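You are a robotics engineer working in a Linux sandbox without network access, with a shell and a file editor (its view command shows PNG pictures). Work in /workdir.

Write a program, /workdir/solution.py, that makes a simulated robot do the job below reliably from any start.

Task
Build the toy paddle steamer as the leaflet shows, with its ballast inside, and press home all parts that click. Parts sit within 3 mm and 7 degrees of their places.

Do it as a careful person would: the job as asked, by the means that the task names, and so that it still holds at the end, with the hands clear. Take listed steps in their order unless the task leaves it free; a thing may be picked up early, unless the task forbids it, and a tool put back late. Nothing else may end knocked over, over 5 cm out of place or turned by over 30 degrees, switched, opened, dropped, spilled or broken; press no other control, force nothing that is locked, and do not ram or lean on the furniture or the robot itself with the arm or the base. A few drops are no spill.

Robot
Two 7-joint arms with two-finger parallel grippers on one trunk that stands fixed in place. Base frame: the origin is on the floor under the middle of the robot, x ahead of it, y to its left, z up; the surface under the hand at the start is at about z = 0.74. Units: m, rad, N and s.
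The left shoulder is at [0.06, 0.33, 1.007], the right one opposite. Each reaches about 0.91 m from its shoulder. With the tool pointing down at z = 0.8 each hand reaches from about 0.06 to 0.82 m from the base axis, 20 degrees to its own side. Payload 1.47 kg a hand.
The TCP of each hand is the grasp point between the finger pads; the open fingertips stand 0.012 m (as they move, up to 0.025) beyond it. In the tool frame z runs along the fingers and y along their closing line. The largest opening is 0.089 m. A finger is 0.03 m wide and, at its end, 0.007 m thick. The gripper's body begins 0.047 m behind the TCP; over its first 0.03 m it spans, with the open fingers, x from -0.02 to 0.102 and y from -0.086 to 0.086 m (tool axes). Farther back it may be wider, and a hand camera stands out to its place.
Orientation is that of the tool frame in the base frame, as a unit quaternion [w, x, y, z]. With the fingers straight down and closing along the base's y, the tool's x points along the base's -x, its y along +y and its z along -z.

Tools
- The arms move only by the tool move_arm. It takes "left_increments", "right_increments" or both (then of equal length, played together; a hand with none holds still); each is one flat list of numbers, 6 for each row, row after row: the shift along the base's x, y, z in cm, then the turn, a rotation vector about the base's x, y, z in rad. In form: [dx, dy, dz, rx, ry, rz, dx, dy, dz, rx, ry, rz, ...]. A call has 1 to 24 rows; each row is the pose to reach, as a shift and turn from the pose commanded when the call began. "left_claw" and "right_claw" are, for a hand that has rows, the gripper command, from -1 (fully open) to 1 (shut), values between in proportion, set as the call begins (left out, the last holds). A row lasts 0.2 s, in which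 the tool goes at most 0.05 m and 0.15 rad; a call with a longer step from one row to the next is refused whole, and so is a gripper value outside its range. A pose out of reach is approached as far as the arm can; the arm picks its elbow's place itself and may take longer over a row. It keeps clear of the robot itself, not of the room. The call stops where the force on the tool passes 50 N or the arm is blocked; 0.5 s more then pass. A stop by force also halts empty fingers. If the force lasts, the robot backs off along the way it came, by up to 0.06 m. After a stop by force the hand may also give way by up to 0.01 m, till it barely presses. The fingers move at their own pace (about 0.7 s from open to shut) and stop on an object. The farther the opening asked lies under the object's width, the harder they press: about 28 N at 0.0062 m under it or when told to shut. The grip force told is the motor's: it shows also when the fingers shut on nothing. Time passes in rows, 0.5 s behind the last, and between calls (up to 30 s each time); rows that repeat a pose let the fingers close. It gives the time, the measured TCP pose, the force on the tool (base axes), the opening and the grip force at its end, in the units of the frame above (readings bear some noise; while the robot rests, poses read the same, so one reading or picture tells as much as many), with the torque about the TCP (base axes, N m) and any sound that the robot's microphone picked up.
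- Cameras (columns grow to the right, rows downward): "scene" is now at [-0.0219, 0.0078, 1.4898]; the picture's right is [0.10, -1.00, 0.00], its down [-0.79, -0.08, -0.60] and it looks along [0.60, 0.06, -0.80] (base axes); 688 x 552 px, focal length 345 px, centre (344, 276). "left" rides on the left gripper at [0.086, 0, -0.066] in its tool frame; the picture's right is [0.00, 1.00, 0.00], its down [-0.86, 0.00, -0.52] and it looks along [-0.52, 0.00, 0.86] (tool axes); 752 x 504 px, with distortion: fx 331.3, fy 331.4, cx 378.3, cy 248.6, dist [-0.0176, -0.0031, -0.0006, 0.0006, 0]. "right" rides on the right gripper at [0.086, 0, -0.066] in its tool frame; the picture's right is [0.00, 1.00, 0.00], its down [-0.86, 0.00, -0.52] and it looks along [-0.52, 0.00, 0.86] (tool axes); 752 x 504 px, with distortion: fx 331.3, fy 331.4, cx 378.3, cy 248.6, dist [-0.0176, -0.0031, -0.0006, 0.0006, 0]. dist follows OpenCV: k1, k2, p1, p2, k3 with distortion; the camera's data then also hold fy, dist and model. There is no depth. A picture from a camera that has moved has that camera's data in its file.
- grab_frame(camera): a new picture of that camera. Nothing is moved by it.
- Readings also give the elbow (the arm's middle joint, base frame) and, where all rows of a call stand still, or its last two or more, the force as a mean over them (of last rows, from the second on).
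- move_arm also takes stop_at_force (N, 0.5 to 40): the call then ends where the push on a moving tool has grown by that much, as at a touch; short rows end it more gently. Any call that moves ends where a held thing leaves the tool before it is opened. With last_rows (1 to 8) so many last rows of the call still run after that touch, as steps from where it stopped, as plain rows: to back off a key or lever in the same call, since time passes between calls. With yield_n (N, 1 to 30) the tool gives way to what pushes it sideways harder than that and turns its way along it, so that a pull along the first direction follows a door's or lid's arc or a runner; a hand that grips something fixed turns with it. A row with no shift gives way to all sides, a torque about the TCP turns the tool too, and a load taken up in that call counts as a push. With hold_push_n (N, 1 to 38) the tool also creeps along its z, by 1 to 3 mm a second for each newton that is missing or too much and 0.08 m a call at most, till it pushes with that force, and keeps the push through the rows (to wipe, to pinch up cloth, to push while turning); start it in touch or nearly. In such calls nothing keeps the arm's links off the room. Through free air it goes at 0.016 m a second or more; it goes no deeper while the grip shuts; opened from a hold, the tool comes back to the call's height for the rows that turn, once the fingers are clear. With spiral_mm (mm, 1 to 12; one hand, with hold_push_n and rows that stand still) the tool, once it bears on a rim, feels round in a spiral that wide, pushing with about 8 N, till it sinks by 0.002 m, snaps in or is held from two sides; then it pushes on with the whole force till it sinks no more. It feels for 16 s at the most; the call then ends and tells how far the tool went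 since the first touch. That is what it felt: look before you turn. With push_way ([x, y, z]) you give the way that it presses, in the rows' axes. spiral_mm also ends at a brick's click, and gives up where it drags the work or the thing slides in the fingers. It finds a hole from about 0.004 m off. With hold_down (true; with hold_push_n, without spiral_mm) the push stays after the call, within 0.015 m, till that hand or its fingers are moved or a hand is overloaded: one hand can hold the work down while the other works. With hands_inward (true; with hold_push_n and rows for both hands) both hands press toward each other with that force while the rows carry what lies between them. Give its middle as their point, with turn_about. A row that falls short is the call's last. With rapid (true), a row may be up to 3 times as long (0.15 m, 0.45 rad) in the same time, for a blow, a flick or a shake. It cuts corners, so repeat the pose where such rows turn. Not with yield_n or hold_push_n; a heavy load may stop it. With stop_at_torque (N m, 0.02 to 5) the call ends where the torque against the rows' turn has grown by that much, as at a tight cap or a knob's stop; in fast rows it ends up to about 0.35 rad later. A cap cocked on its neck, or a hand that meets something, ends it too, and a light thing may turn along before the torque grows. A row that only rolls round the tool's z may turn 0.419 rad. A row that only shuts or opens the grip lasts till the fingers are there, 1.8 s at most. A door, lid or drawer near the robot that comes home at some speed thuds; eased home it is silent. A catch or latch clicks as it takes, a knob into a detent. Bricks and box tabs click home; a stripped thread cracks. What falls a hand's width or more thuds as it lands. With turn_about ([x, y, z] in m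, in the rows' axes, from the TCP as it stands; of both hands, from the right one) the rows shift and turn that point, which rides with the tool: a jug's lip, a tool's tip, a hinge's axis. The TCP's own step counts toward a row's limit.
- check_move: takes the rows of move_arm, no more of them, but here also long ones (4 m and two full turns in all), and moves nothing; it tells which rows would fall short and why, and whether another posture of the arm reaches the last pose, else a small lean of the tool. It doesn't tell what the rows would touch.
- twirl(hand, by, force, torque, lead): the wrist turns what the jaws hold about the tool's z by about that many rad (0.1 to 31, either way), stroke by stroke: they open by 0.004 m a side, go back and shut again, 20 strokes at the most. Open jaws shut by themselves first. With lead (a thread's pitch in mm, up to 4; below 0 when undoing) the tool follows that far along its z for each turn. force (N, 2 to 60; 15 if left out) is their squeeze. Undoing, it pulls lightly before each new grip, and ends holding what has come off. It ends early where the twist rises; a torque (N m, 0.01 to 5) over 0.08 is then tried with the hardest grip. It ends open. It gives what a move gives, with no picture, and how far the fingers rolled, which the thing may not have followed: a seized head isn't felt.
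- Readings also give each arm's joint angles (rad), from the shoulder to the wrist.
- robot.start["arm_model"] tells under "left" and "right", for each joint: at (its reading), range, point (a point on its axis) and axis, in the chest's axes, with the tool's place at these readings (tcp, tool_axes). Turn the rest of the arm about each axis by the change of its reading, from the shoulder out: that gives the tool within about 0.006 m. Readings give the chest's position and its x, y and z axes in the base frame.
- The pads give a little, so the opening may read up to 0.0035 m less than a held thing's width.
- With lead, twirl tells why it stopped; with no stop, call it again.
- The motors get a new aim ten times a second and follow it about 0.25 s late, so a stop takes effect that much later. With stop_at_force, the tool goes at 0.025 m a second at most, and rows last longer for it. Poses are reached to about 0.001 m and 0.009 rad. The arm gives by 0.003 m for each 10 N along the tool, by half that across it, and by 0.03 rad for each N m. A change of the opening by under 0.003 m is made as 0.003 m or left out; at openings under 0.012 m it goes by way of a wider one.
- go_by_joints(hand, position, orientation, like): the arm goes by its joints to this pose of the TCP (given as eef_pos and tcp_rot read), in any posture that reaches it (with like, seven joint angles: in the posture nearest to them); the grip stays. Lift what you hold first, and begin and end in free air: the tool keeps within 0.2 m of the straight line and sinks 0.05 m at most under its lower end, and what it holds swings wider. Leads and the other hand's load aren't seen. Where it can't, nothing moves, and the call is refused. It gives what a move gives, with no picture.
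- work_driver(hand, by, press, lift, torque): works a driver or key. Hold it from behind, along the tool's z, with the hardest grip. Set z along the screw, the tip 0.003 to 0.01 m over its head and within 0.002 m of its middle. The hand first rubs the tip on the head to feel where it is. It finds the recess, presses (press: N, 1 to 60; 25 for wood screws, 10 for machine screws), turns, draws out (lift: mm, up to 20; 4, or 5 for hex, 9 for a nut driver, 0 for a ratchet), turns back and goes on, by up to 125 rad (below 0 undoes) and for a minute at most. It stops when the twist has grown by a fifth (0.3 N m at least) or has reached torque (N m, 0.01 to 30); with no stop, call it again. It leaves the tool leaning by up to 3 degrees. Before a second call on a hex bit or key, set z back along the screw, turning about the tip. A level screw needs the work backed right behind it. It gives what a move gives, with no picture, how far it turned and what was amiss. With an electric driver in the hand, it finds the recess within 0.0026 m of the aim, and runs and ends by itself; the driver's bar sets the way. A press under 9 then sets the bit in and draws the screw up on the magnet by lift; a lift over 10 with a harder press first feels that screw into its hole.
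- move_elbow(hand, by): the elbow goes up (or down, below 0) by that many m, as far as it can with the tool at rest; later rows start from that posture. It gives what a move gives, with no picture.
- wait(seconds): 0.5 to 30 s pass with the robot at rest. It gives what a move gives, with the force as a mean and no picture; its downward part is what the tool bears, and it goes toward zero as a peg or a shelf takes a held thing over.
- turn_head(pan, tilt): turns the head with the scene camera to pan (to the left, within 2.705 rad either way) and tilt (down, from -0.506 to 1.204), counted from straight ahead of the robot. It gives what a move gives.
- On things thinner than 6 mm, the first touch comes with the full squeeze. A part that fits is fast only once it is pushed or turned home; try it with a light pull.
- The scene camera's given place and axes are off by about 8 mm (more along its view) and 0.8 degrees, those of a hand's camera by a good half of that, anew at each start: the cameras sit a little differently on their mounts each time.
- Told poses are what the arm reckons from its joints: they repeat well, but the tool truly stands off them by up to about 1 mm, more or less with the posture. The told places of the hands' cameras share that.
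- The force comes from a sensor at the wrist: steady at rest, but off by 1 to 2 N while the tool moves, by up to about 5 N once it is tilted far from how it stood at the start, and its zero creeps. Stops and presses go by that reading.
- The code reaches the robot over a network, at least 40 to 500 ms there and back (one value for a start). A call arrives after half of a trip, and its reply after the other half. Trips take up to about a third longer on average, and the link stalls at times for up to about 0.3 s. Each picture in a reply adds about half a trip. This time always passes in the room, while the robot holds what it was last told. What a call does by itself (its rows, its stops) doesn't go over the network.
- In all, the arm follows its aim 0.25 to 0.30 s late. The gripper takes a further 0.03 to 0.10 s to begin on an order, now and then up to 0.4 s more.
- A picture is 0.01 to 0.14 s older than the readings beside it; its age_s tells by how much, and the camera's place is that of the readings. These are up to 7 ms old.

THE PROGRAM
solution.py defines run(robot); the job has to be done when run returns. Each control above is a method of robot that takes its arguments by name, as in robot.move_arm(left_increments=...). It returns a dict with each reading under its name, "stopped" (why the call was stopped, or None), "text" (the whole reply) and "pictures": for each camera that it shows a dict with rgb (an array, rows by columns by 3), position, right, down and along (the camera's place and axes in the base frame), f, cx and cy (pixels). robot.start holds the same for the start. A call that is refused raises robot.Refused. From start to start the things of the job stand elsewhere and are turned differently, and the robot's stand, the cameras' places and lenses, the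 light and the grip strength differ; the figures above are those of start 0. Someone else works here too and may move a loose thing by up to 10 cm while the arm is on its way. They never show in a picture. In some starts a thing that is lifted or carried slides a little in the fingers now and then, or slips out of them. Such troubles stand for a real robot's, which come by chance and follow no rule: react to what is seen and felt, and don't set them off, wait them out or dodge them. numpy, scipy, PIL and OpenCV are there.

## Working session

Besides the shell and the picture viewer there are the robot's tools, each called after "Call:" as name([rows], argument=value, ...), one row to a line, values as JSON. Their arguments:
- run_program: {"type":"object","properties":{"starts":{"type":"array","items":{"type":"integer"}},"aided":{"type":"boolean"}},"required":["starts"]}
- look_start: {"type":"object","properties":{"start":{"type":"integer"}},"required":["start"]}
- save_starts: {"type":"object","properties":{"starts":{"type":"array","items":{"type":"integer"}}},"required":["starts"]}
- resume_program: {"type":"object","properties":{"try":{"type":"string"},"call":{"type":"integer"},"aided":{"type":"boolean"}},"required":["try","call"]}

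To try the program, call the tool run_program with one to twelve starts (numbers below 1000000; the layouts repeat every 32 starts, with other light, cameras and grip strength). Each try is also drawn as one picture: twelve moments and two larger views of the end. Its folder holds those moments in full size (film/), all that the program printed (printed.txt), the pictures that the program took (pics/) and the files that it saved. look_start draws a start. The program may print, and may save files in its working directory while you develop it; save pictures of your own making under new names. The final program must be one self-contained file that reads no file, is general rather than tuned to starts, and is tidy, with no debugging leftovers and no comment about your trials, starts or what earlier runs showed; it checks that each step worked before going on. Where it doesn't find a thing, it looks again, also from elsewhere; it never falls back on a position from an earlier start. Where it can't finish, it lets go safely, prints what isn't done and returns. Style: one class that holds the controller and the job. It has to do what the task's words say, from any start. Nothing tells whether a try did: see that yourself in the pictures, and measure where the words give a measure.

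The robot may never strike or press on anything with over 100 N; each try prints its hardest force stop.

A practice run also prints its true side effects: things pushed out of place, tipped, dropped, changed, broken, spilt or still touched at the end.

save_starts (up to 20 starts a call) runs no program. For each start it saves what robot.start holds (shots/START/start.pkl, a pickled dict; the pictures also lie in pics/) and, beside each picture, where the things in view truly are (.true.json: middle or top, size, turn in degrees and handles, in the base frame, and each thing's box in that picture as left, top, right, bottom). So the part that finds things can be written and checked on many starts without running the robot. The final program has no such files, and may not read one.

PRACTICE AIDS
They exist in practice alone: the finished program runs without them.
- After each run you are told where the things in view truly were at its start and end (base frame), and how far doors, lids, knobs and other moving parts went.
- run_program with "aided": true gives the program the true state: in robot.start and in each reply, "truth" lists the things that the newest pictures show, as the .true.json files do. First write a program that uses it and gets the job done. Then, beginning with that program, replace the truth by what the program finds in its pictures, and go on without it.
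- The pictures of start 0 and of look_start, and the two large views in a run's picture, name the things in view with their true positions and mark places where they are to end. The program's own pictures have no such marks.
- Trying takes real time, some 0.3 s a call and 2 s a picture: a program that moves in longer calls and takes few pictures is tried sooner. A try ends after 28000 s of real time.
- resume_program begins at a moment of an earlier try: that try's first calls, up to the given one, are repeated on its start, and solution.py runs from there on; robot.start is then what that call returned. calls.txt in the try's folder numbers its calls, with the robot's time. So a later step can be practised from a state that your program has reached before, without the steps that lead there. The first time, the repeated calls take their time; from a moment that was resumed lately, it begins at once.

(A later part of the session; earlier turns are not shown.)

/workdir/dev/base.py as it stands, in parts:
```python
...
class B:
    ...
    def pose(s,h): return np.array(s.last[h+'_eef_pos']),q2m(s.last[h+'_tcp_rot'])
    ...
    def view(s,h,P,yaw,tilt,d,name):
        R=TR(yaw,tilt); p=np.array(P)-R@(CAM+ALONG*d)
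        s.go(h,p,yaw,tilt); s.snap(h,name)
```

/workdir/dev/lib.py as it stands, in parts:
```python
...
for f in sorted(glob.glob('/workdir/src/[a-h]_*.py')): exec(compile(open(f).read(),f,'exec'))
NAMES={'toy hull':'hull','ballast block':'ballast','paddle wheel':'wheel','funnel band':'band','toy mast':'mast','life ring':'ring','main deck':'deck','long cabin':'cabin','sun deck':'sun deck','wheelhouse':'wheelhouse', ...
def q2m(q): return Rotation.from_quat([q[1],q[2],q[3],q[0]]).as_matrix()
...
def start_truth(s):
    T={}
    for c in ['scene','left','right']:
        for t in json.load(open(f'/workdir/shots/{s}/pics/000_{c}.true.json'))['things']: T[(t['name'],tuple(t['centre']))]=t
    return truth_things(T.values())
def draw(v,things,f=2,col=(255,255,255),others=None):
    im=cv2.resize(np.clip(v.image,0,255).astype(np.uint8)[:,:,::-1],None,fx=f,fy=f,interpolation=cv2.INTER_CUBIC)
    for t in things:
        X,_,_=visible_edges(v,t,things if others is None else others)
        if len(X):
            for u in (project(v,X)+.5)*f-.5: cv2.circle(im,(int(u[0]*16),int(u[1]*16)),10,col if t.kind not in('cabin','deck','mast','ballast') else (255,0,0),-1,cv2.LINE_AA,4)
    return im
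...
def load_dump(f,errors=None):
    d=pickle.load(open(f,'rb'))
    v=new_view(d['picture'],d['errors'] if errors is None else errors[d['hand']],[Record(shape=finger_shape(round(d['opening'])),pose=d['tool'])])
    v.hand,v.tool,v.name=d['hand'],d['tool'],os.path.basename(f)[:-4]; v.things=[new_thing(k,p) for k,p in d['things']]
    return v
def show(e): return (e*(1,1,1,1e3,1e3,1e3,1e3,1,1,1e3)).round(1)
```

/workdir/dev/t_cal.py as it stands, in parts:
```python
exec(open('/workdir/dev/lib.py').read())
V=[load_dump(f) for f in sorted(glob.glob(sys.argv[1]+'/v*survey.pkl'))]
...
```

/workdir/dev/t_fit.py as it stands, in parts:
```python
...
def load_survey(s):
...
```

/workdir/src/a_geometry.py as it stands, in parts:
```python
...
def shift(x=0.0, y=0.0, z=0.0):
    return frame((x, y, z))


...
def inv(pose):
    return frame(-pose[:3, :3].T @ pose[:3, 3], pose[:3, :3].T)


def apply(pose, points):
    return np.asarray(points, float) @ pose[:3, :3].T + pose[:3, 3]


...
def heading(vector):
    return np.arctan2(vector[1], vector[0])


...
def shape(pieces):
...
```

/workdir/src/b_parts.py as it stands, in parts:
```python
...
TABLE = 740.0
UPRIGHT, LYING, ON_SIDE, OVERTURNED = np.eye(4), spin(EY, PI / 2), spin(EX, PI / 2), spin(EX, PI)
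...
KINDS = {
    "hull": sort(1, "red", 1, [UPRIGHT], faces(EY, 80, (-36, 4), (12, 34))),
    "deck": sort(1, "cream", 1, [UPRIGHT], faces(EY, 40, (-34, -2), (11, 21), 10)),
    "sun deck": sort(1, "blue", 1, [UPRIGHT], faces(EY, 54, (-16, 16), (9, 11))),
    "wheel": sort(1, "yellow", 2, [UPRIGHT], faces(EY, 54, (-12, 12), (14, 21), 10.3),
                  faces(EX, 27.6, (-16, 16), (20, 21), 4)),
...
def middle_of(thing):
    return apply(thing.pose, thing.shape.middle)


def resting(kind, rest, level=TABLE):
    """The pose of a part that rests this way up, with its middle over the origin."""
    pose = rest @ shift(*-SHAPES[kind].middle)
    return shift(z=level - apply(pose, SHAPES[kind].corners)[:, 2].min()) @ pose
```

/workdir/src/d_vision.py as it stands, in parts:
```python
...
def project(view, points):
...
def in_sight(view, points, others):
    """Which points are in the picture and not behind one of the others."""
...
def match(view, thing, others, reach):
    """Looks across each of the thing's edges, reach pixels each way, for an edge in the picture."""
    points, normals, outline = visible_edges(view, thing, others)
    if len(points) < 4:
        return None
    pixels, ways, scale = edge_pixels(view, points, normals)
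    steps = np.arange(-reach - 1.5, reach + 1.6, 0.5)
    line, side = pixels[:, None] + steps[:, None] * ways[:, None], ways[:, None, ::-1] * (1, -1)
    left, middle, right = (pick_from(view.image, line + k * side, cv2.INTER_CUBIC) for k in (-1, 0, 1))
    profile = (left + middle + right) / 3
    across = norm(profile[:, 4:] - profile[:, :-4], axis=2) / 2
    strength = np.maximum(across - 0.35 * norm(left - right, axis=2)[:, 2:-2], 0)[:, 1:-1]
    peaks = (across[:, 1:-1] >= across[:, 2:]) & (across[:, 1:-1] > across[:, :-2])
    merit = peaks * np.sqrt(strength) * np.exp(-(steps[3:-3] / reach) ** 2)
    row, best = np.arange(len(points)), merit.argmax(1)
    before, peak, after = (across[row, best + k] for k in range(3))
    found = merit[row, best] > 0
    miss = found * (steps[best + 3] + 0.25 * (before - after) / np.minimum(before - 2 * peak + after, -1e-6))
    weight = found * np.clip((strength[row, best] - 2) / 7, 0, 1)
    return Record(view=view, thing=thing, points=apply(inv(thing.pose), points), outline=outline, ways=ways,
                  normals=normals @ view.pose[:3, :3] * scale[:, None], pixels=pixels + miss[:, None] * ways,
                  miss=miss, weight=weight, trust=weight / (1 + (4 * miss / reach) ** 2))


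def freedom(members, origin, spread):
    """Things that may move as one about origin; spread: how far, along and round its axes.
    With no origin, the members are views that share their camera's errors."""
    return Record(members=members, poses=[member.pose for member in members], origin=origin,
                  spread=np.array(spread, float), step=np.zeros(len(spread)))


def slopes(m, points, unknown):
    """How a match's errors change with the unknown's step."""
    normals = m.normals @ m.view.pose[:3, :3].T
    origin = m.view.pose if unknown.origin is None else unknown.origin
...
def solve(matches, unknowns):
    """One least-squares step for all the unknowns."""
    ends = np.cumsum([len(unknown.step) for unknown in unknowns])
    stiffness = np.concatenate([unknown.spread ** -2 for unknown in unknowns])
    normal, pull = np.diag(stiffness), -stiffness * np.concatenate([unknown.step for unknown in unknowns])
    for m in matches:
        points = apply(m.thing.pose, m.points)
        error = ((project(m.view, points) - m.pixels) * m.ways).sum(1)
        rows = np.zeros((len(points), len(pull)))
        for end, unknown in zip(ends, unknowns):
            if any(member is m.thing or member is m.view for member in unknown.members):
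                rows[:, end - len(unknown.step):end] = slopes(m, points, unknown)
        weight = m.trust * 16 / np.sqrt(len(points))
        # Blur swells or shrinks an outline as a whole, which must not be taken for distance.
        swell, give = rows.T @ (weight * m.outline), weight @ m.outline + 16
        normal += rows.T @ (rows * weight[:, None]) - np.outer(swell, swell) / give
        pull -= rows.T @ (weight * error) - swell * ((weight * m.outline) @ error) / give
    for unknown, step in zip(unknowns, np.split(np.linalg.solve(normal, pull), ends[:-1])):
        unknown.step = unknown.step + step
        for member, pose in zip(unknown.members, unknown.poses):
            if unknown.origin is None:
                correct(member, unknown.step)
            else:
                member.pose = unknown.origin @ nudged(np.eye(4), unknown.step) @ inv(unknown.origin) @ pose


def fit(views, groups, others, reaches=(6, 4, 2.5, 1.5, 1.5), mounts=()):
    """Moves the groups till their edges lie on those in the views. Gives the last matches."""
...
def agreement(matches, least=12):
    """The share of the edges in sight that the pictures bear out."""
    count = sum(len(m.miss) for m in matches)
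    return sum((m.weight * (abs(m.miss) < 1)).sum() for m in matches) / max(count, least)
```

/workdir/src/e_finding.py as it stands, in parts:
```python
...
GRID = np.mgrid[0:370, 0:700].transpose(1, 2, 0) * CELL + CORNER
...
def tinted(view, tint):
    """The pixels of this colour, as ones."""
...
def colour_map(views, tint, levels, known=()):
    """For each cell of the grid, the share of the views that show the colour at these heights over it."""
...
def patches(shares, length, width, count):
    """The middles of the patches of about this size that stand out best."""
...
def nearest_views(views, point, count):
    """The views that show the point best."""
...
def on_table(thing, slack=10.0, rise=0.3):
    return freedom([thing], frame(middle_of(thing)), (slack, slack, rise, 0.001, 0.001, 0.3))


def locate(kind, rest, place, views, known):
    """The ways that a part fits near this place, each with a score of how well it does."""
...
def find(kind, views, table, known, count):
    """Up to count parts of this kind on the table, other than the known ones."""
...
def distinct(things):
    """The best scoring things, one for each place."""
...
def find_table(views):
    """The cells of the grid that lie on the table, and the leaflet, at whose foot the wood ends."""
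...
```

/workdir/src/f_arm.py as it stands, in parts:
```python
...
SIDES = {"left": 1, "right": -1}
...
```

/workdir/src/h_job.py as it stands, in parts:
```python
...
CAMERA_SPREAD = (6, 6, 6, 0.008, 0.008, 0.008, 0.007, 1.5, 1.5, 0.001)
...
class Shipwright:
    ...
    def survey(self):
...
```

```bash
cd /workdir && python - <<'E'
import cv2,numpy as np,glob
fs=sorted(glob.glob('runs/003_start0/pics/0[0-2][1-9]_left.png')+glob.glob('runs/003_start0/pics/020_left.png'))
print(fs)
ims=[cv2.imread(f)[::-1,::-1] for f in fs]
while len(ims)%3: ims.append(ims[0]*0)
cv2.imwrite('/tmp/m.png',cv2.resize(np.vstack([np.hstack(ims[i:i+3]) for i in range(0,len(ims),3)]),None,fx=0.8,fy=0.8,interpolation=cv2.INTER_AREA))
E
```

```text
['runs/003_start0/pics/004_left.png', 'runs/003_start0/pics/006_left.png', 'runs/003_start0/pics/008_left.png', 'runs/003_start0/pics/011_left.png', 'runs/003_start0/pics/013_left.png', 'runs/003_start0/pics/015_left.png', 'runs/003_start0/pics/018_left.png', 'runs/003_start0/pics/020_left.png', 'runs/003_start0/pics/023_left.png', 'runs/003_start0/pics/025_left.png']
```

View /tmp/m.png

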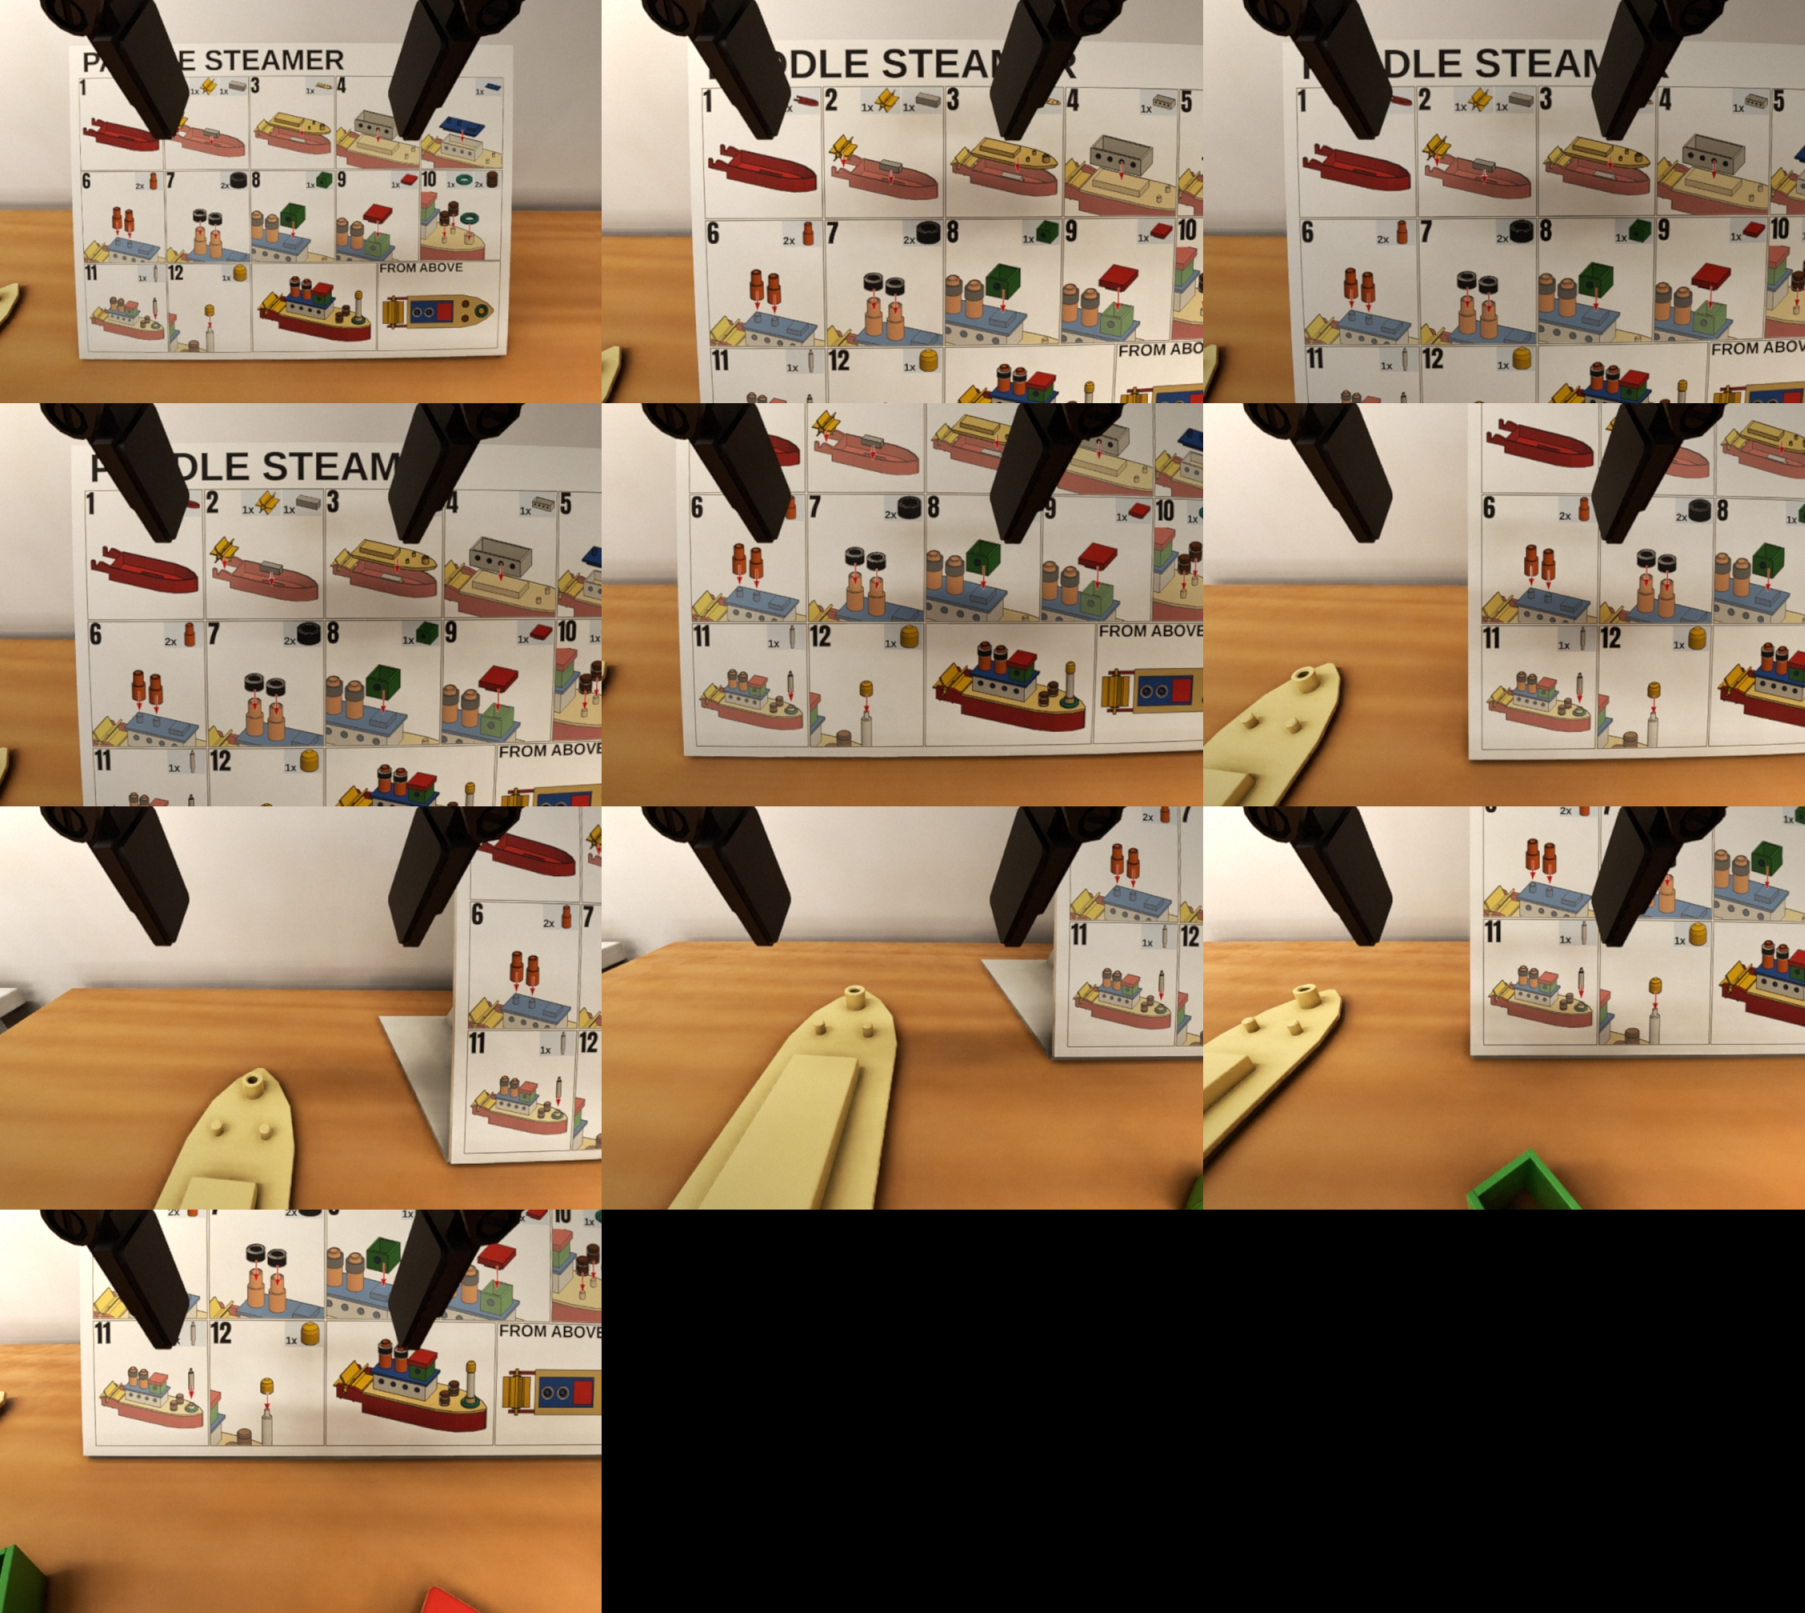

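```bash
cd /workdir && cat > /tmp/z.py <<'E'
exec(open('/workdir/dev/lib.py').read())
a=cv2.imread('runs/003_start0/pics/013_left.png')[::-1,::-1]
b=cv2.imread('runs/003_start0/pics/008_left.png')[::-1,::-1]
row1=np.hstack([cv2.resize(a[110:430,400:752],None,fx=2.5,fy=2.5,interpolation=cv2.INTER_CUBIC),cv2.resize(b[110:430,400:752],None,fx=2.5,fy=2.5,interpolation=cv2.INTER_CUBIC)])
# the real wheelhouse and cabin from all survey views of run 007
V=[load_dump(f) for f in sorted(glob.glob('runs/007_start1/v*.pkl'))]
rows=[]
for k in('wheelhouse','cabin'):
    ims=[]
    for v in V:
        t=[t for t in v.things if t.kind==k]
        if not t: continue
        t=t[0]; c=middle_of(t)
        if not in_sight(v,c[None],())[0]: continue
        u=project(v,c[None])[0]; d=norm(v.pose[:3,3]-c); r=331*t.shape.extent/d*1.1
        e=apply(inv(t.pose),v.pose[:3,3]); el=np.degrees(np.arcsin(e[2]/norm(e)))
        if el>62 or d>380: continue
        im=cv2.getRectSubPix(np.clip(v.image*1.5,0,255).astype(np.uint8),(int(2*r),int(2*r)),tuple(map(float,u)))[::-1,::-1,::-1]
        im=cv2.resize(im,(176,176),interpolation=cv2.INTER_CUBIC); cv2.putText(im,f'{np.degrees(heading(e)):.0f}',(3,14),0,.5,(0,255,255)); ims.append((heading(e),im))
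    ims=[i for _,i in sorted(ims,key=lambda x:x[0])]; ims=[ims[int(i)] for i in np.linspace(0,len(ims)-1,10)]
    rows.append(np.hstack(ims))
cv2.imwrite('/tmp/m.png',np.vstack([row1]+rows))
E
python /tmp/z.py
```

```text
(no output)
```

View /tmp/m.png

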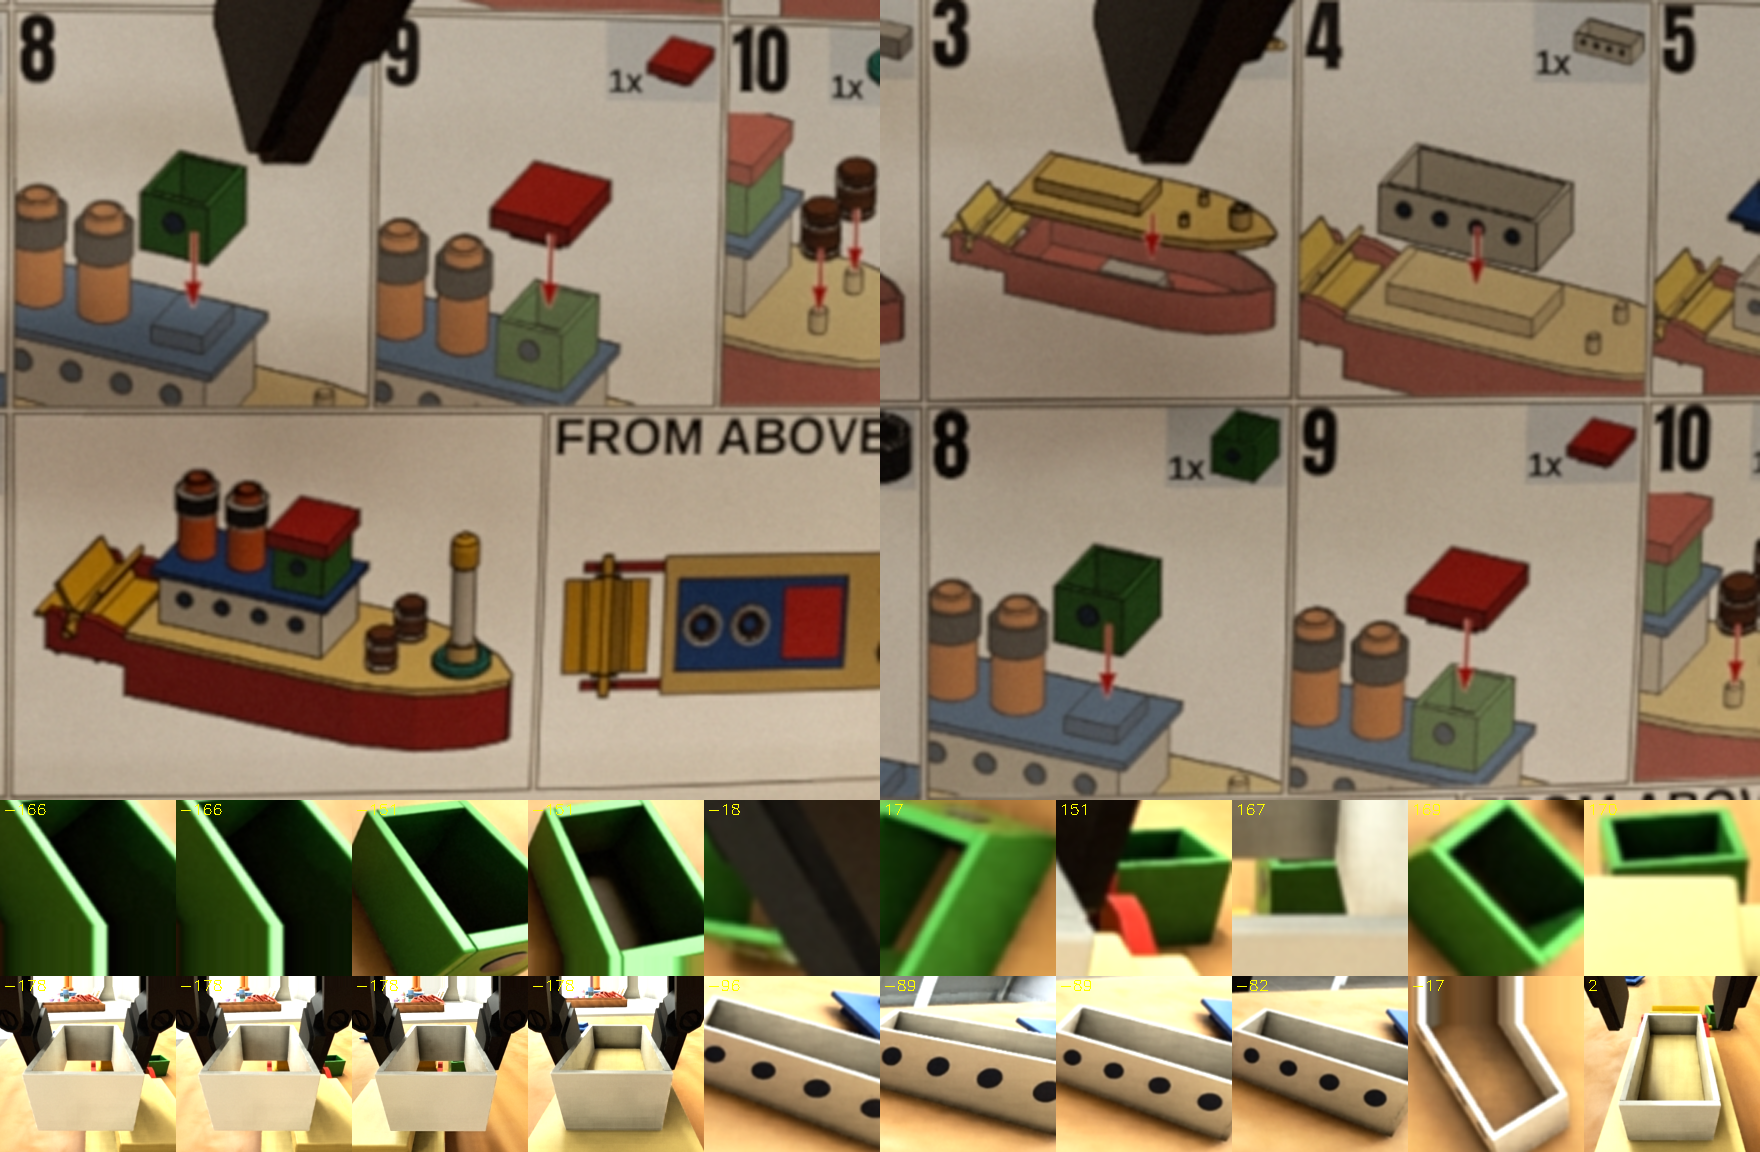

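```bash
cd /workdir && cat dev/t_fit.py dev/survey_ex.py; ls runs/006_start1 | head -30; ls dev
```

```text
exec(open('/workdir/dev/lib.py').read())
def load_survey(s):
    V=[];T={}
    for f in sorted(glob.glob(f'/workdir/runs/006_start{s}/[lr]*[0-9].pkl')):
        d=pickle.load(open(f,'rb')); h=d['hand']; r=d['read']
        tool=frame(1000*np.array(r[h+'_eef_pos']),q2m(r[h+'_tcp_rot']))
        v=new_view(d['pic'],screens=[Record(shape=shape(finger_pieces(1000*r[h+'_opening'])),pose=tool)]); v.hand=h; v.name=os.path.basename(f)[:-4]; v.tool=tool
        V.append(v)
        for t in d['truth'] or []: T[(t['name'],tuple(t['centre']))]=t
    return V,truth_things(T.values()),T
if __name__=='__main__':
  for s in map(int,sys.argv[1:]):
    V,TH,T=load_survey(s); t0=time.time()
    P0=[t.pose.copy() for t in TH]
    G=[freedom([t],frame(apply(t.pose,t.shape.middle)),(10,10,.05,1e-4,1e-4,.2)) for t in TH]
    M=[freedom([v for v in V if v.hand==h],None,(5,5,5,.01,.01,.01)) for h in('left','right')]
    ms=fit(V,G,TH,(12,9,6,4,2.5,1.5,1.5),M)
    print(s,round(time.time()-t0,1),[np.r_[m.step[:3],m.step[3:]*1000].round(1) for m in M])
    print('  '+'; '.join(f"{t.kind} {agreement([m for m in ms if m.thing is t]):.2f} {g.step[0]:.1f},{g.step[1]:.1f},{np.degrees(g.step[5]):.1f}" for t,g in zip(TH,G)))
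    pickle.dump(([(t.kind,t.pose) for t in TH],[m.step for m in M]),open(f'dev/fit{s}.pkl','wb'))
    cv2.imwrite('/tmp/o.png',draw(V[0],TH))
def run(robot):
    b=B(robot)
    for h,sd in(('left',1),('right',-1)):
        o='right' if h=='left' else 'left'
        b.go(o,[0.25,-sd*0.52,1.03],-sd*D(60),0)
        for i,(x,y,z,yaw,tilt) in enumerate([(0.48,0.10,0.98,10,10),(0.50,0.40,0.98,40,10),(0.62,0.25,0.96,180,-10),(0.58,0.10,0.96,270,0),(0.55,0.32,0.96,100,0)]):
            b.go(h,[x,sd*y,z],sd*D(yaw),D(tilt)); b.snap(h,f'{h}{i}')
        b.go(h,[0.25,sd*0.52,1.03],sd*D(60),0)
    b.snap('scene','scene')
calls.txt
film
film.png
left0.pkl
left1.pkl
left2.pkl
left3.pkl
left4.pkl
pics
printed.txt
right0.pkl
right1.pkl
right2.pkl
right3.pkl
right4.pkl
scene.pkl
solution.py
base.py
core.py
ex1.py
ex2.py
ex3.py
ex5.py
fit1.pkl
fit12.pkl
fit14.pkl
fit15.pkl
fit2.pkl
fit3.pkl
fit5.pkl
fit7.pkl
fit8.pkl
fit9.pkl
fitdims.py
lib.py
log.py
m.py
mk.sh
pmodels.py
start0_fit.pkl
survey_ex.py
t_cal.py
t_col.py
t_col2.py
t_dbg.py
t_find.py
t_fit.py
t_fit2.py
t_ik.py
t_map.py
t_plan.py
```

```bash
cd /workdir && python - <<'E'
import re
p='src/d_vision.py'; s=open(p).read()
old=s[s.index("    peaks = (across[:, 1:-1]"):s.index("def freedom")]
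new='''    peaks = (across[:, 1:-1] >= across[:, 2:]) & (across[:, 1:-1] > across[:, :-2])
    row, expected, window = np.arange(len(points)), np.zeros(len(points)), reach
    if reach > 3:
        # First the shift of all edges together that suits best, then each edge near that.
        shifts = np.mgrid[-int(reach):reach + 0.1, -int(reach):reach + 0.1].reshape(2, -1)
        shifts = shifts[:, norm(shifts, axis=0) <= reach]
        support = np.minimum(strength, 12)[row[:, None], np.round(2 * (ways @ shifts + reach)).astype(int)].sum(0)
        expected = ways @ shifts[:, (support * (1 - 0.2 * (norm(shifts, axis=0) / reach) ** 2)).argmax()]
        window = max(3, 0.4 * reach)
    merit = peaks * np.sqrt(strength) * np.exp(-((steps[3:-3] - expected[:, None]) / window) ** 2)
    best = merit.argmax(1)
    before, peak, after = (across[row, best + k] for k in range(3))
    found = merit[row, best] > 0
    miss = found * (steps[best + 3] + 0.25 * (before - after) / np.minimum(before - 2 * peak + after, -1e-6))
    weight = found * np.clip((strength[row, best] - 2) / 7, 0, 1)
    trust = weight / (1 + (4 * (miss - expected) / window) ** 2) / (0.12 + 0.02 * scale ** 2) / np.sqrt(len(points))
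    return Record(view=view, thing=thing, points=apply(inv(thing.pose), points), outline=outline, ways=ways,
                  normals=normals @ view.pose[:3, :3] * scale[:, None], pixels=pixels + miss[:, None] * ways,
                  miss=miss, weight=weight, trust=trust)


'''
s=s.replace(old,new)
s=s.replace('''        weight = m.trust * 16 / np.sqrt(len(points))
''','')
s=s.replace('''        swell, give = rows.T @ (weight * m.outline), weight @ m.outline + 16
        normal += rows.T @ (rows * weight[:, None]) - np.outer(swell, swell) / give
        pull -= rows.T @ (weight * error) - swell * ((weight * m.outline) @ error) / give
''','''        swell, give = rows.T @ (m.trust * m.outline), m.trust @ m.outline + 16
        normal += rows.T @ (rows * m.trust[:, None]) - np.outer(swell, swell) / give
        pull -= rows.T @ (m.trust * error) - swell * ((m.trust * m.outline) @ error) / give
''')
open(p,'w').write(s)
E
cat > dev/t_stock.py <<'E'
__name__='x'; exec(open('/workdir/dev/t_fit.py').read())
def views_of(a):
    if a.isdigit(): return load_survey(int(a))[:2]
    return [load_dump(f,{h:np.zeros(10) for h in SIDES}) for f in sorted(glob.glob(a+'/v*survey.pkl'))[:12]],[]
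def snap(t): t.pose=shift(z=(744 if t.kind=='mast' else 740)-apply(t.pose,t.shape.corners)[:,2].min())@t.pose
for a in sys.argv[1:]:
    V,TH=views_of(a); t0=time.time()
    M=[freedom([v for v in V if v.hand==h],None,CAMERA_SPREAD) for h in SIDES]
    TB,L=find_table(V)
    hulls=distinct(sum((find("hull",[v],TB,[L],1) for v in V[3::len(V)//2]),[])); T=hulls[:1]
    def cal(reaches):
        for t in T: snap(t)
        ms=fit(V,[on_table(t,rise=0.03) for t in T],T,reaches,M)
        for t in T: t.score=agreement([m for m in ms if m.thing is t])
        print('  ',len(T),show(M[0].step),show(M[1].step),round(agreement(ms),3),round(time.time()-t0))
    print(a); cal((16,16,12,9,6,4,2.5))
    for r in range(2):
        for k,K in KINDS.items():
            n=K.count-sum(t.kind==k for t in T)
            if n: T+=find(k,V,TB,T+[L],n)
        cal((8,6,4,4,2.5,1.5)); cal((6,4,2.5,1.5,1.5))
    print('  ',[(t.kind,round(float(t.score),2)) for t in T], GRID[TB].min(0),GRID[TB].max(0))
E
(python dev/t_stock.py runs/007_start1 2 3 > /tmp/a.txt &  python dev/t_stock.py 5 7 8 > /tmp/b.txt; wait); cat /tmp/a.txt /tmp/b.txt
```

```text
runs/007_start1
   1 [-2.8 -1.   1.1 -9.  -2.  -0.3  8.   1.   1.3  0.5] [ -3.8  -1.9  -8.7  -5.1 -12.    7.4  12.2  -0.4   0.4  -0.2] 0.83 4
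5
   0 [0. 0. 0. 0. 0. 0. 0. 0. 0. 0.] [0. 0. 0. 0. 0. 0. 0. 0. 0. 0.] 0.0 2Traceback (most recent call last):
  File "/workdir/dev/t_stock.py", line 20, in <module>
    if n: T+=find(k,V,TB,T+[L],n)
             ~~~~^^^^^^^^^^^^^^^^
  File "/workdir/src/e_finding.py", line 176, in find
    found = distinct(found + locate(kind, rest, place, views, known))
                             ~~~~~~^^^^^^^^^^^^^^^^^^^^^^^^^^^^^^^^^
  File "/workdir/src/e_finding.py", line 162, in locate
    matches = fit(views, [on_table(thing, rise=2)], known, (wide, wide, (wide + 4) / 2, 4, 3, 2, 1.5))
  File "/workdir/src/d_vision.py", line 154, in fit
    matches = [match(view, thing, others, reach) for view in views for group in groups for thing in group.members]
               ~~~~~^^^^^^^^^^^^^^^^^^^^^^^^^^^^
  File "/workdir/src/d_vision.py", line 91, in match
    support = np.minimum(strength, 12)[row[:, None], np.round(2 * (ways @ shifts + reach)).astype(int)].sum(0)
              ~~~~~~~~~~~~~~~~~~~~~~~~^^^^^^^^^^^^^^^^^^^^^^^^^^^^^^^^^^^^^^^^^^^^^^^^^^^^^^^^^^^^^^^^^
IndexError: index 31 is out of bounds for axis 1 with size 31
Traceback (most recent call last):
  File "/workdir/dev/t_stock.py", line 20, in <module>
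    if n: T+=find(k,V,TB,T+[L],n)
             ~~~~^^^^^^^^^^^^^^^^
  File "/workdir/src/e_finding.py", line 176, in find
    found = distinct(found + locate(kind, rest, place, views, known))
                             ~~~~~~^^^^^^^^^^^^^^^^^^^^^^^^^^^^^^^^^
  File "/workdir/src/e_finding.py", line 162, in locate
    matches = fit(views, [on_table(thing, rise=2)], known, (wide, wide, (wide + 4) / 2, 4, 3, 2, 1.5))
  File "/workdir/src/d_vision.py", line 154, in fit
    matches = [match(view, thing, others, reach) for view in views for group in groups for thing in group.members]
               ~~~~~^^^^^^^^^^^^^^^^^^^^^^^^^^^^
  File "/workdir/src/d_vision.py", line 91, in match
    support = np.minimum(strength, 12)[row[:, None], np.round(2 * (ways @ shifts + reach)).astype(int)].sum(0)
              ~~~~~~~~~~~~~~~~~~~~~~~~^^^^^^^^^^^^^^^^^^^^^^^^^^^^^^^^^^^^^^^^^^^^^^^^^^^^^^^^^^^^^^^^^
IndexError: index 31 is out of bounds for axis 1 with size 31
```

```bash
cd /workdir && python - <<'E'
p='src/d_vision.py'; s=open(p).read()
s=s.replace("    steps = np.arange(-reach - 1.5, reach + 1.6, 0.5)\n","    reach = round(2 * reach) / 2\n    steps = np.arange(-reach - 1.5, reach + 1.6, 0.5)\n")
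open(p,'w').write(s)
p='dev/t_stock.py'; s=open(p).read()
s=s.replace('''    hulls=distinct(sum((find("hull",[v],TB,[L],1) for v in V[3::len(V)//2]),[])); T=hulls[:1]
''','''    hulls=sum((find("hull",[v],TB,[L],1) for v in sorted(V,key=lambda v:-tinted(v,'red').sum())[:4]),[]); print([round(float(h.score),2) for h in hulls]); T=distinct(hulls)[:1]
''')
open(p,'w').write(s)
E
(python dev/t_stock.py runs/007_start1 2 3 > /tmp/a.txt &  python dev/t_stock.py 5 7 8 > /tmp/b.txt; wait); cat /tmp/a.txt /tmp/b.txt
```

```text
[0.59, 0.52]
runs/007_start1
   1 [-2.9 -1.   0.7 -9.5 -1.8 -0.3  9.6  1.   1.5  0.7] [ -3.5  -4.1 -10.4 -18.2 -17.2   7.3  21.9  -1.8   2.5  -0.6] 0.778 3
   16 [-2.9 -2.5  1.  -9.6 -2.7 -0.4  8.3  0.5 -0.3  0.5] [-5.2 -0.9 -6.1 -1.  -9.4  6.7 -1.1 -0.9 -0.   0.4] 0.786 22
   16 [-3.  -2.5  1.2 -9.3 -2.7 -0.4  7.5  0.4 -0.4  0.2] [-5.1 -0.8 -5.1  0.5 -8.9  6.7 -4.6 -0.6 -0.3  0.2] 0.79 24
   16 [-3.  -2.5  1.1 -9.4 -2.7 -0.3  7.8  0.4 -0.4  0.2] [-5.1 -0.7 -5.2  1.  -8.7  6.6 -4.3 -0.6 -0.3 -0.1] 0.791 29
   16 [-3.1 -2.5  1.4 -9.2 -2.8 -0.4  7.1  0.4 -0.5  0.1] [-5.  -0.7 -4.8  1.1 -8.8  6.7 -5.4 -0.5 -0.4  0.1] 0.792 32
   [('hull', 0.84), ('deck', 0.81), ('sun deck', 0.79), ('wheel', 0.67), ('cabin', 0.88), ('wheelhouse', 0.81), ('roof', 0.63), ('ring', 0.77), ('lamp', 0.8), ('funnel', 0.81), ('mast', 0.62), ('ballast', 0.72), ('band', 0.74), ('band', 0.79), ('barrel', 0.75), ('barrel', 0.74)] [ 324. -648.] [998. 698.]
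[0.66, 0.97, 0.85, 0.81]
2
   1 [  2.6   1.  -10.4   7.2  -3.5  -5.1  -0.4  -1.   -0.2  -0.4] [-0.7 -0.4  2.1 -0.1 -5.2  6.9  6.7 -0.7  2.   0.2] 0.851 2
   17 [  3.2   1.6 -10.6  11.   -2.1  -5.    1.8   0.1  -0.7  -0. ] [-1.3 -0.6  3.1  4.6 -4.6  5.8  3.8 -0.9  0.2  0.2] 0.781 16
   17 [  3.2   1.5 -10.4  11.3  -2.2  -4.9   1.1   0.2  -0.9  -0. ] [-1.3 -0.7  3.7  5.7 -4.7  5.9  2.1 -1.  -0.3  0.3] 0.782 18
   17 [  3.3   1.4 -10.   12.2  -2.2  -5.   -0.    0.2  -1.3   0.1] [-1.3 -0.9  4.6  7.8 -4.9  5.9 -0.5 -1.1 -1.2  0.4] 0.777 23
   17 [ 3.3  1.4 -9.9 12.  -2.1 -5.  -0.2  0.2 -1.2 -0. ] [-1.4 -0.8  4.5  7.4 -4.8  5.9 -0.5 -1.1 -1.   0.3] 0.781 25
   [('hull', 0.85), ('deck', 0.75), ('sun deck', 0.66), ('wheel', 0.65), ('cabin', 0.88), ('wheelhouse', 0.84), ('roof', 0.74), ('ring', 0.73), ('lamp', 0.79), ('funnel', 0.73), ('funnel', 0.72), ('mast', 0.77), ('ballast', 0.74), ('band', 0.83), ('band', 0.78), ('barrel', 0.87), ('barrel', 0.84)] [ 374. -598.] [998. 698.]
[0.85]
3
   1 [-1.6  6.1 -1.5 -3.  -0.9 -1.8 10.9 -2.   0.8  0.7] [-0.5 -0.4 -7.9 -6.3  4.8  1.8  0.1  0.3  1.8 -0.5] 0.88 3
   17 [-1.6  6.  -1.   3.5  4.  -1.4  7.1 -0.  -1.4  1.2] [ -0.3  -1.1 -10.2 -10.2   5.5  -0.8   8.9   0.5   2.5  -0.1] 0.797 15
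   17 [-1.3  5.6 -0.1  5.3  3.9 -1.4  4.3  0.2 -2.3  1.3] [ -0.3  -0.9 -10.6 -11.    5.6  -0.9  10.    0.6   3.   -0.1] 0.798 18
   17 [-1.4  5.8  0.3  5.9  4.4 -1.6  2.9  0.2 -2.3  1.2] [ -0.3  -0.9 -11.1 -11.9   5.6  -0.9  11.3   0.6   3.3  -0.1] 0.798 24
   17 [-1.3  5.6  0.6  6.6  3.3 -1.3  2.2 -0.1 -2.8  1.6] [ -0.4  -0.9 -11.  -11.7   5.7  -1.   11.    0.6   3.3  -0.2] 0.799 26
   [('hull', 0.89), ('deck', 0.78), ('sun deck', 0.62), ('wheel', 0.71), ('cabin', 0.88), ('wheelhouse', 0.87), ('roof', 0.81), ('ring', 0.68), ('lamp', 0.85), ('funnel', 0.8), ('funnel', 0.78), ('mast', 0.73), ('ballast', 0.73), ('band', 0.84), ('band', 0.83), ('barrel', 0.92), ('barrel', 0.76)] [ 322. -690.] [998. 648.]
[0.51]
5
   1 [ 3.  -2.4  0.9  1.9 -5.5  4.7  1.8  1.1 -1.3  0.1] [ 2.6  1.3 -0.3  2.   3.1 -6.8 -4.   0.6 -1.5 -0. ] 0.881 4
   17 [  2.6  -2.1   4.5   4.2  -7.1   4.5 -10.3  -0.1  -1.5   0.1] [ 1.6  2.2 -2.2 -2.4  2.1 -5.5  4.3 -0.8  1.  -0.8] 0.816 17
   17 [ 2.5 -2.   4.3  3.6 -7.   4.6 -9.6 -0.2 -1.2 -0. ] [ 1.6  2.3 -3.  -3.7  2.1 -5.5  6.6 -0.8  1.5 -0.8] 0.816 19
   17 [  2.6  -2.    4.4   4.   -7.1   4.5 -10.1  -0.2  -1.3   0.1] [ 1.6  2.3 -3.8 -5.3  2.1 -5.5  9.  -0.8  2.  -0.7] 0.814 23
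   17 [ 2.6 -2.   3.9  2.9 -7.1  4.5 -8.6 -0.2 -0.9 -0. ] [ 1.6  2.4 -3.8 -5.2  2.1 -5.5  9.1 -0.8  2.  -0.8] 0.815 26
   [('hull', 0.88), ('deck', 0.73), ('sun deck', 0.74), ('wheel', 0.74), ('cabin', 0.91), ('wheelhouse', 0.8), ('roof', 0.77), ('ring', 0.83), ('lamp', 0.97), ('funnel', 0.86), ('funnel', 0.77), ('mast', 0.74), ('ballast', 0.79), ('band', 0.87), ('band', 0.83), ('barrel', 0.86), ('barrel', 0.78)] [ 370. -700.] [998. 662.]
[0.52, 0.82]
7
   1 [-2.4  0.7  0.5 -6.8 -0.4 -5.7  7.5 -0.2  1.2  0.2] [ 2.7 -3.2 -6.  -6.7  0.5  0.1  6.9  0.3  0.9  0.3] 0.873 3
   17 [-2.2  1.4  2.5 -4.5 -0.5 -4.4 -0.4  0.   1.   0.2] [ 2.4 -4.  -4.8 -7.8 -1.4  4.1  6.4 -1.1  0.6 -0.7] 0.794 17
   17 [-2.1  1.3  2.8 -4.4 -0.5 -4.4 -1.5  0.1  0.9  0.1] [ 2.5 -3.9 -4.5 -7.2 -1.2  4.   5.2 -0.9  0.4 -0.6] 0.796 19
   17 [-2.1  1.4  3.  -3.9 -0.6 -4.4 -2.3  0.1  0.8  0.2] [ 2.4 -3.9 -4.2 -7.2 -1.4  4.1  4.5 -1.   0.4 -0.8] 0.795 23
   17 [-2.1  1.4  3.1 -4.  -0.6 -4.4 -2.5  0.1  0.9  0.1] [ 2.4 -3.9 -4.4 -7.4 -1.2  4.   5.  -1.   0.5 -0.7] 0.797 26
   [('hull', 0.86), ('deck', 0.8), ('sun deck', 0.73), ('wheel', 0.78), ('cabin', 0.91), ('wheelhouse', 0.8), ('roof', 0.78), ('ring', 0.72), ('lamp', 0.73), ('funnel', 0.78), ('funnel', 0.73), ('mast', 0.68), ('ballast', 0.73), ('band', 0.76), ('band', 0.74), ('barrel', 0.92), ('barrel', 0.77)] [ 420. -596.] [998. 698.]
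[0.53, 0.78]
8
   1 [-0.8  0.4  0.9 -0.8  0.5  6.9 -4.8 -1.3  2.8 -0.4] [-1.2 -0.  -4.2  2.7  7.9 -0.5  3.1  0.9  0.2 -0. ] 0.854 3
   17 [-1.2 -1.8 -4.  -1.6  2.2  7.6  9.4 -0.9  0.7  0.2] [-0.5  1.3 -6.7  5.6  5.7 -2.8  9.9  0.5  0.2  2.8] 0.754 19
   17 [-1.1 -1.9 -4.1 -1.9  2.2  7.4  9.5 -0.8  0.8  0.4] [-0.7  1.3 -6.4  6.1  6.2 -2.7  9.1  0.4  0.1  2.9] 0.755 22
   17 [-1.2 -1.9 -4.2 -1.8  2.2  7.5 10.  -0.8  0.7  0.2] [-0.3  1.3 -7.9  3.6  5.6 -3.  13.4  0.7  0.9  3. ] 0.753 27
   17 [-1.2 -1.9 -4.1 -1.8  2.3  7.5  9.5 -0.8  0.8  0.4] [-0.4  1.4 -7.4  4.7  6.3 -2.9 12.2  0.8  0.6  2.9] 0.755 30
   [('hull', 0.8), ('deck', 0.78), ('sun deck', 0.72), ('wheel', 0.65), ('cabin', 0.91), ('wheelhouse', 0.81), ('roof', 0.67), ('ring', 0.74), ('lamp', 0.82), ('funnel', 0.66), ('funnel', 0.65), ('mast', 0.72), ('ballast', 0.65), ('band', 0.76), ('band', 0.64), ('barrel', 0.81), ('barrel', 0.74)] [ 376. -644.] [998. 698.]
```

```bash
cd /workdir && cat > /tmp/z.py <<'E'
exec(open('/workdir/dev/lib.py').read())
TH=start_truth(1); F=[t for t in TH if t.kind=='funnel']; print([middle_of(t).round() for t in F])
E={'left':np.array([-3.1,-2.5,1.4,-9.2,-2.8,-0.4,7.1,0.4,-0.5,0.1]),'right':np.array([-5.,-0.7,-4.8,1.1,-8.8,6.7,-5.4,-0.5,-0.4,0.1])}
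E={h:e/(1,1,1,1e3,1e3,1e3,1e3,1,1,1e3) for h,e in E.items()}
V=[load_dump(f,E) for f in sorted(glob.glob('runs/007_start1/v*survey.pkl'))]
rows=[]
for t in F:
    ims=[]
    for v in nearest_views(V,middle_of(t),4):
        u=project(v,middle_of(t)[None])[0]
        im=cv2.getRectSubPix(draw(v,[t],3),(300,300),tuple(map(float,(u+.5)*3-.5))); m=cv2.getRectSubPix(cv2.resize(tinted(v,'orange')*255,None,fx=3,fy=3),(300,300),tuple(map(float,(u+.5)*3-.5)))
        ims.append(np.hstack([im,cv2.resize(np.dstack([m]*3).astype(np.uint8),(120,300))]))
    while len(ims)<4: ims.append(ims[0]*0)
    rows.append(np.hstack(ims))
    print([(round(float(x.score),2),middle_of(x).round()) for x in locate('funnel',resting('funnel',LYING),middle_of(t)[:2],V,[])])
cv2.imwrite('/tmp/m.png',np.vstack(rows))
sh=colour_map(V,'orange',TABLE+21*np.array([.35,.6,.85]))
print([p.round() for p in patches(sh,46,21,14)])
E
python /tmp/z.py
```

```text
[array([405.,  65., 750.]), array([ 443., -339.,  750.])]
[(0.89, array([405.,  65., 751.]))]
[(0.35, array([ 447., -344.,  747.])), (0.07, array([ 431., -326.,  748.]))]
[array([402.,  65.]), array([ 443., -338.]), array([973., 243.]), array([402.,  65.]), array([ 443., -338.])]
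```

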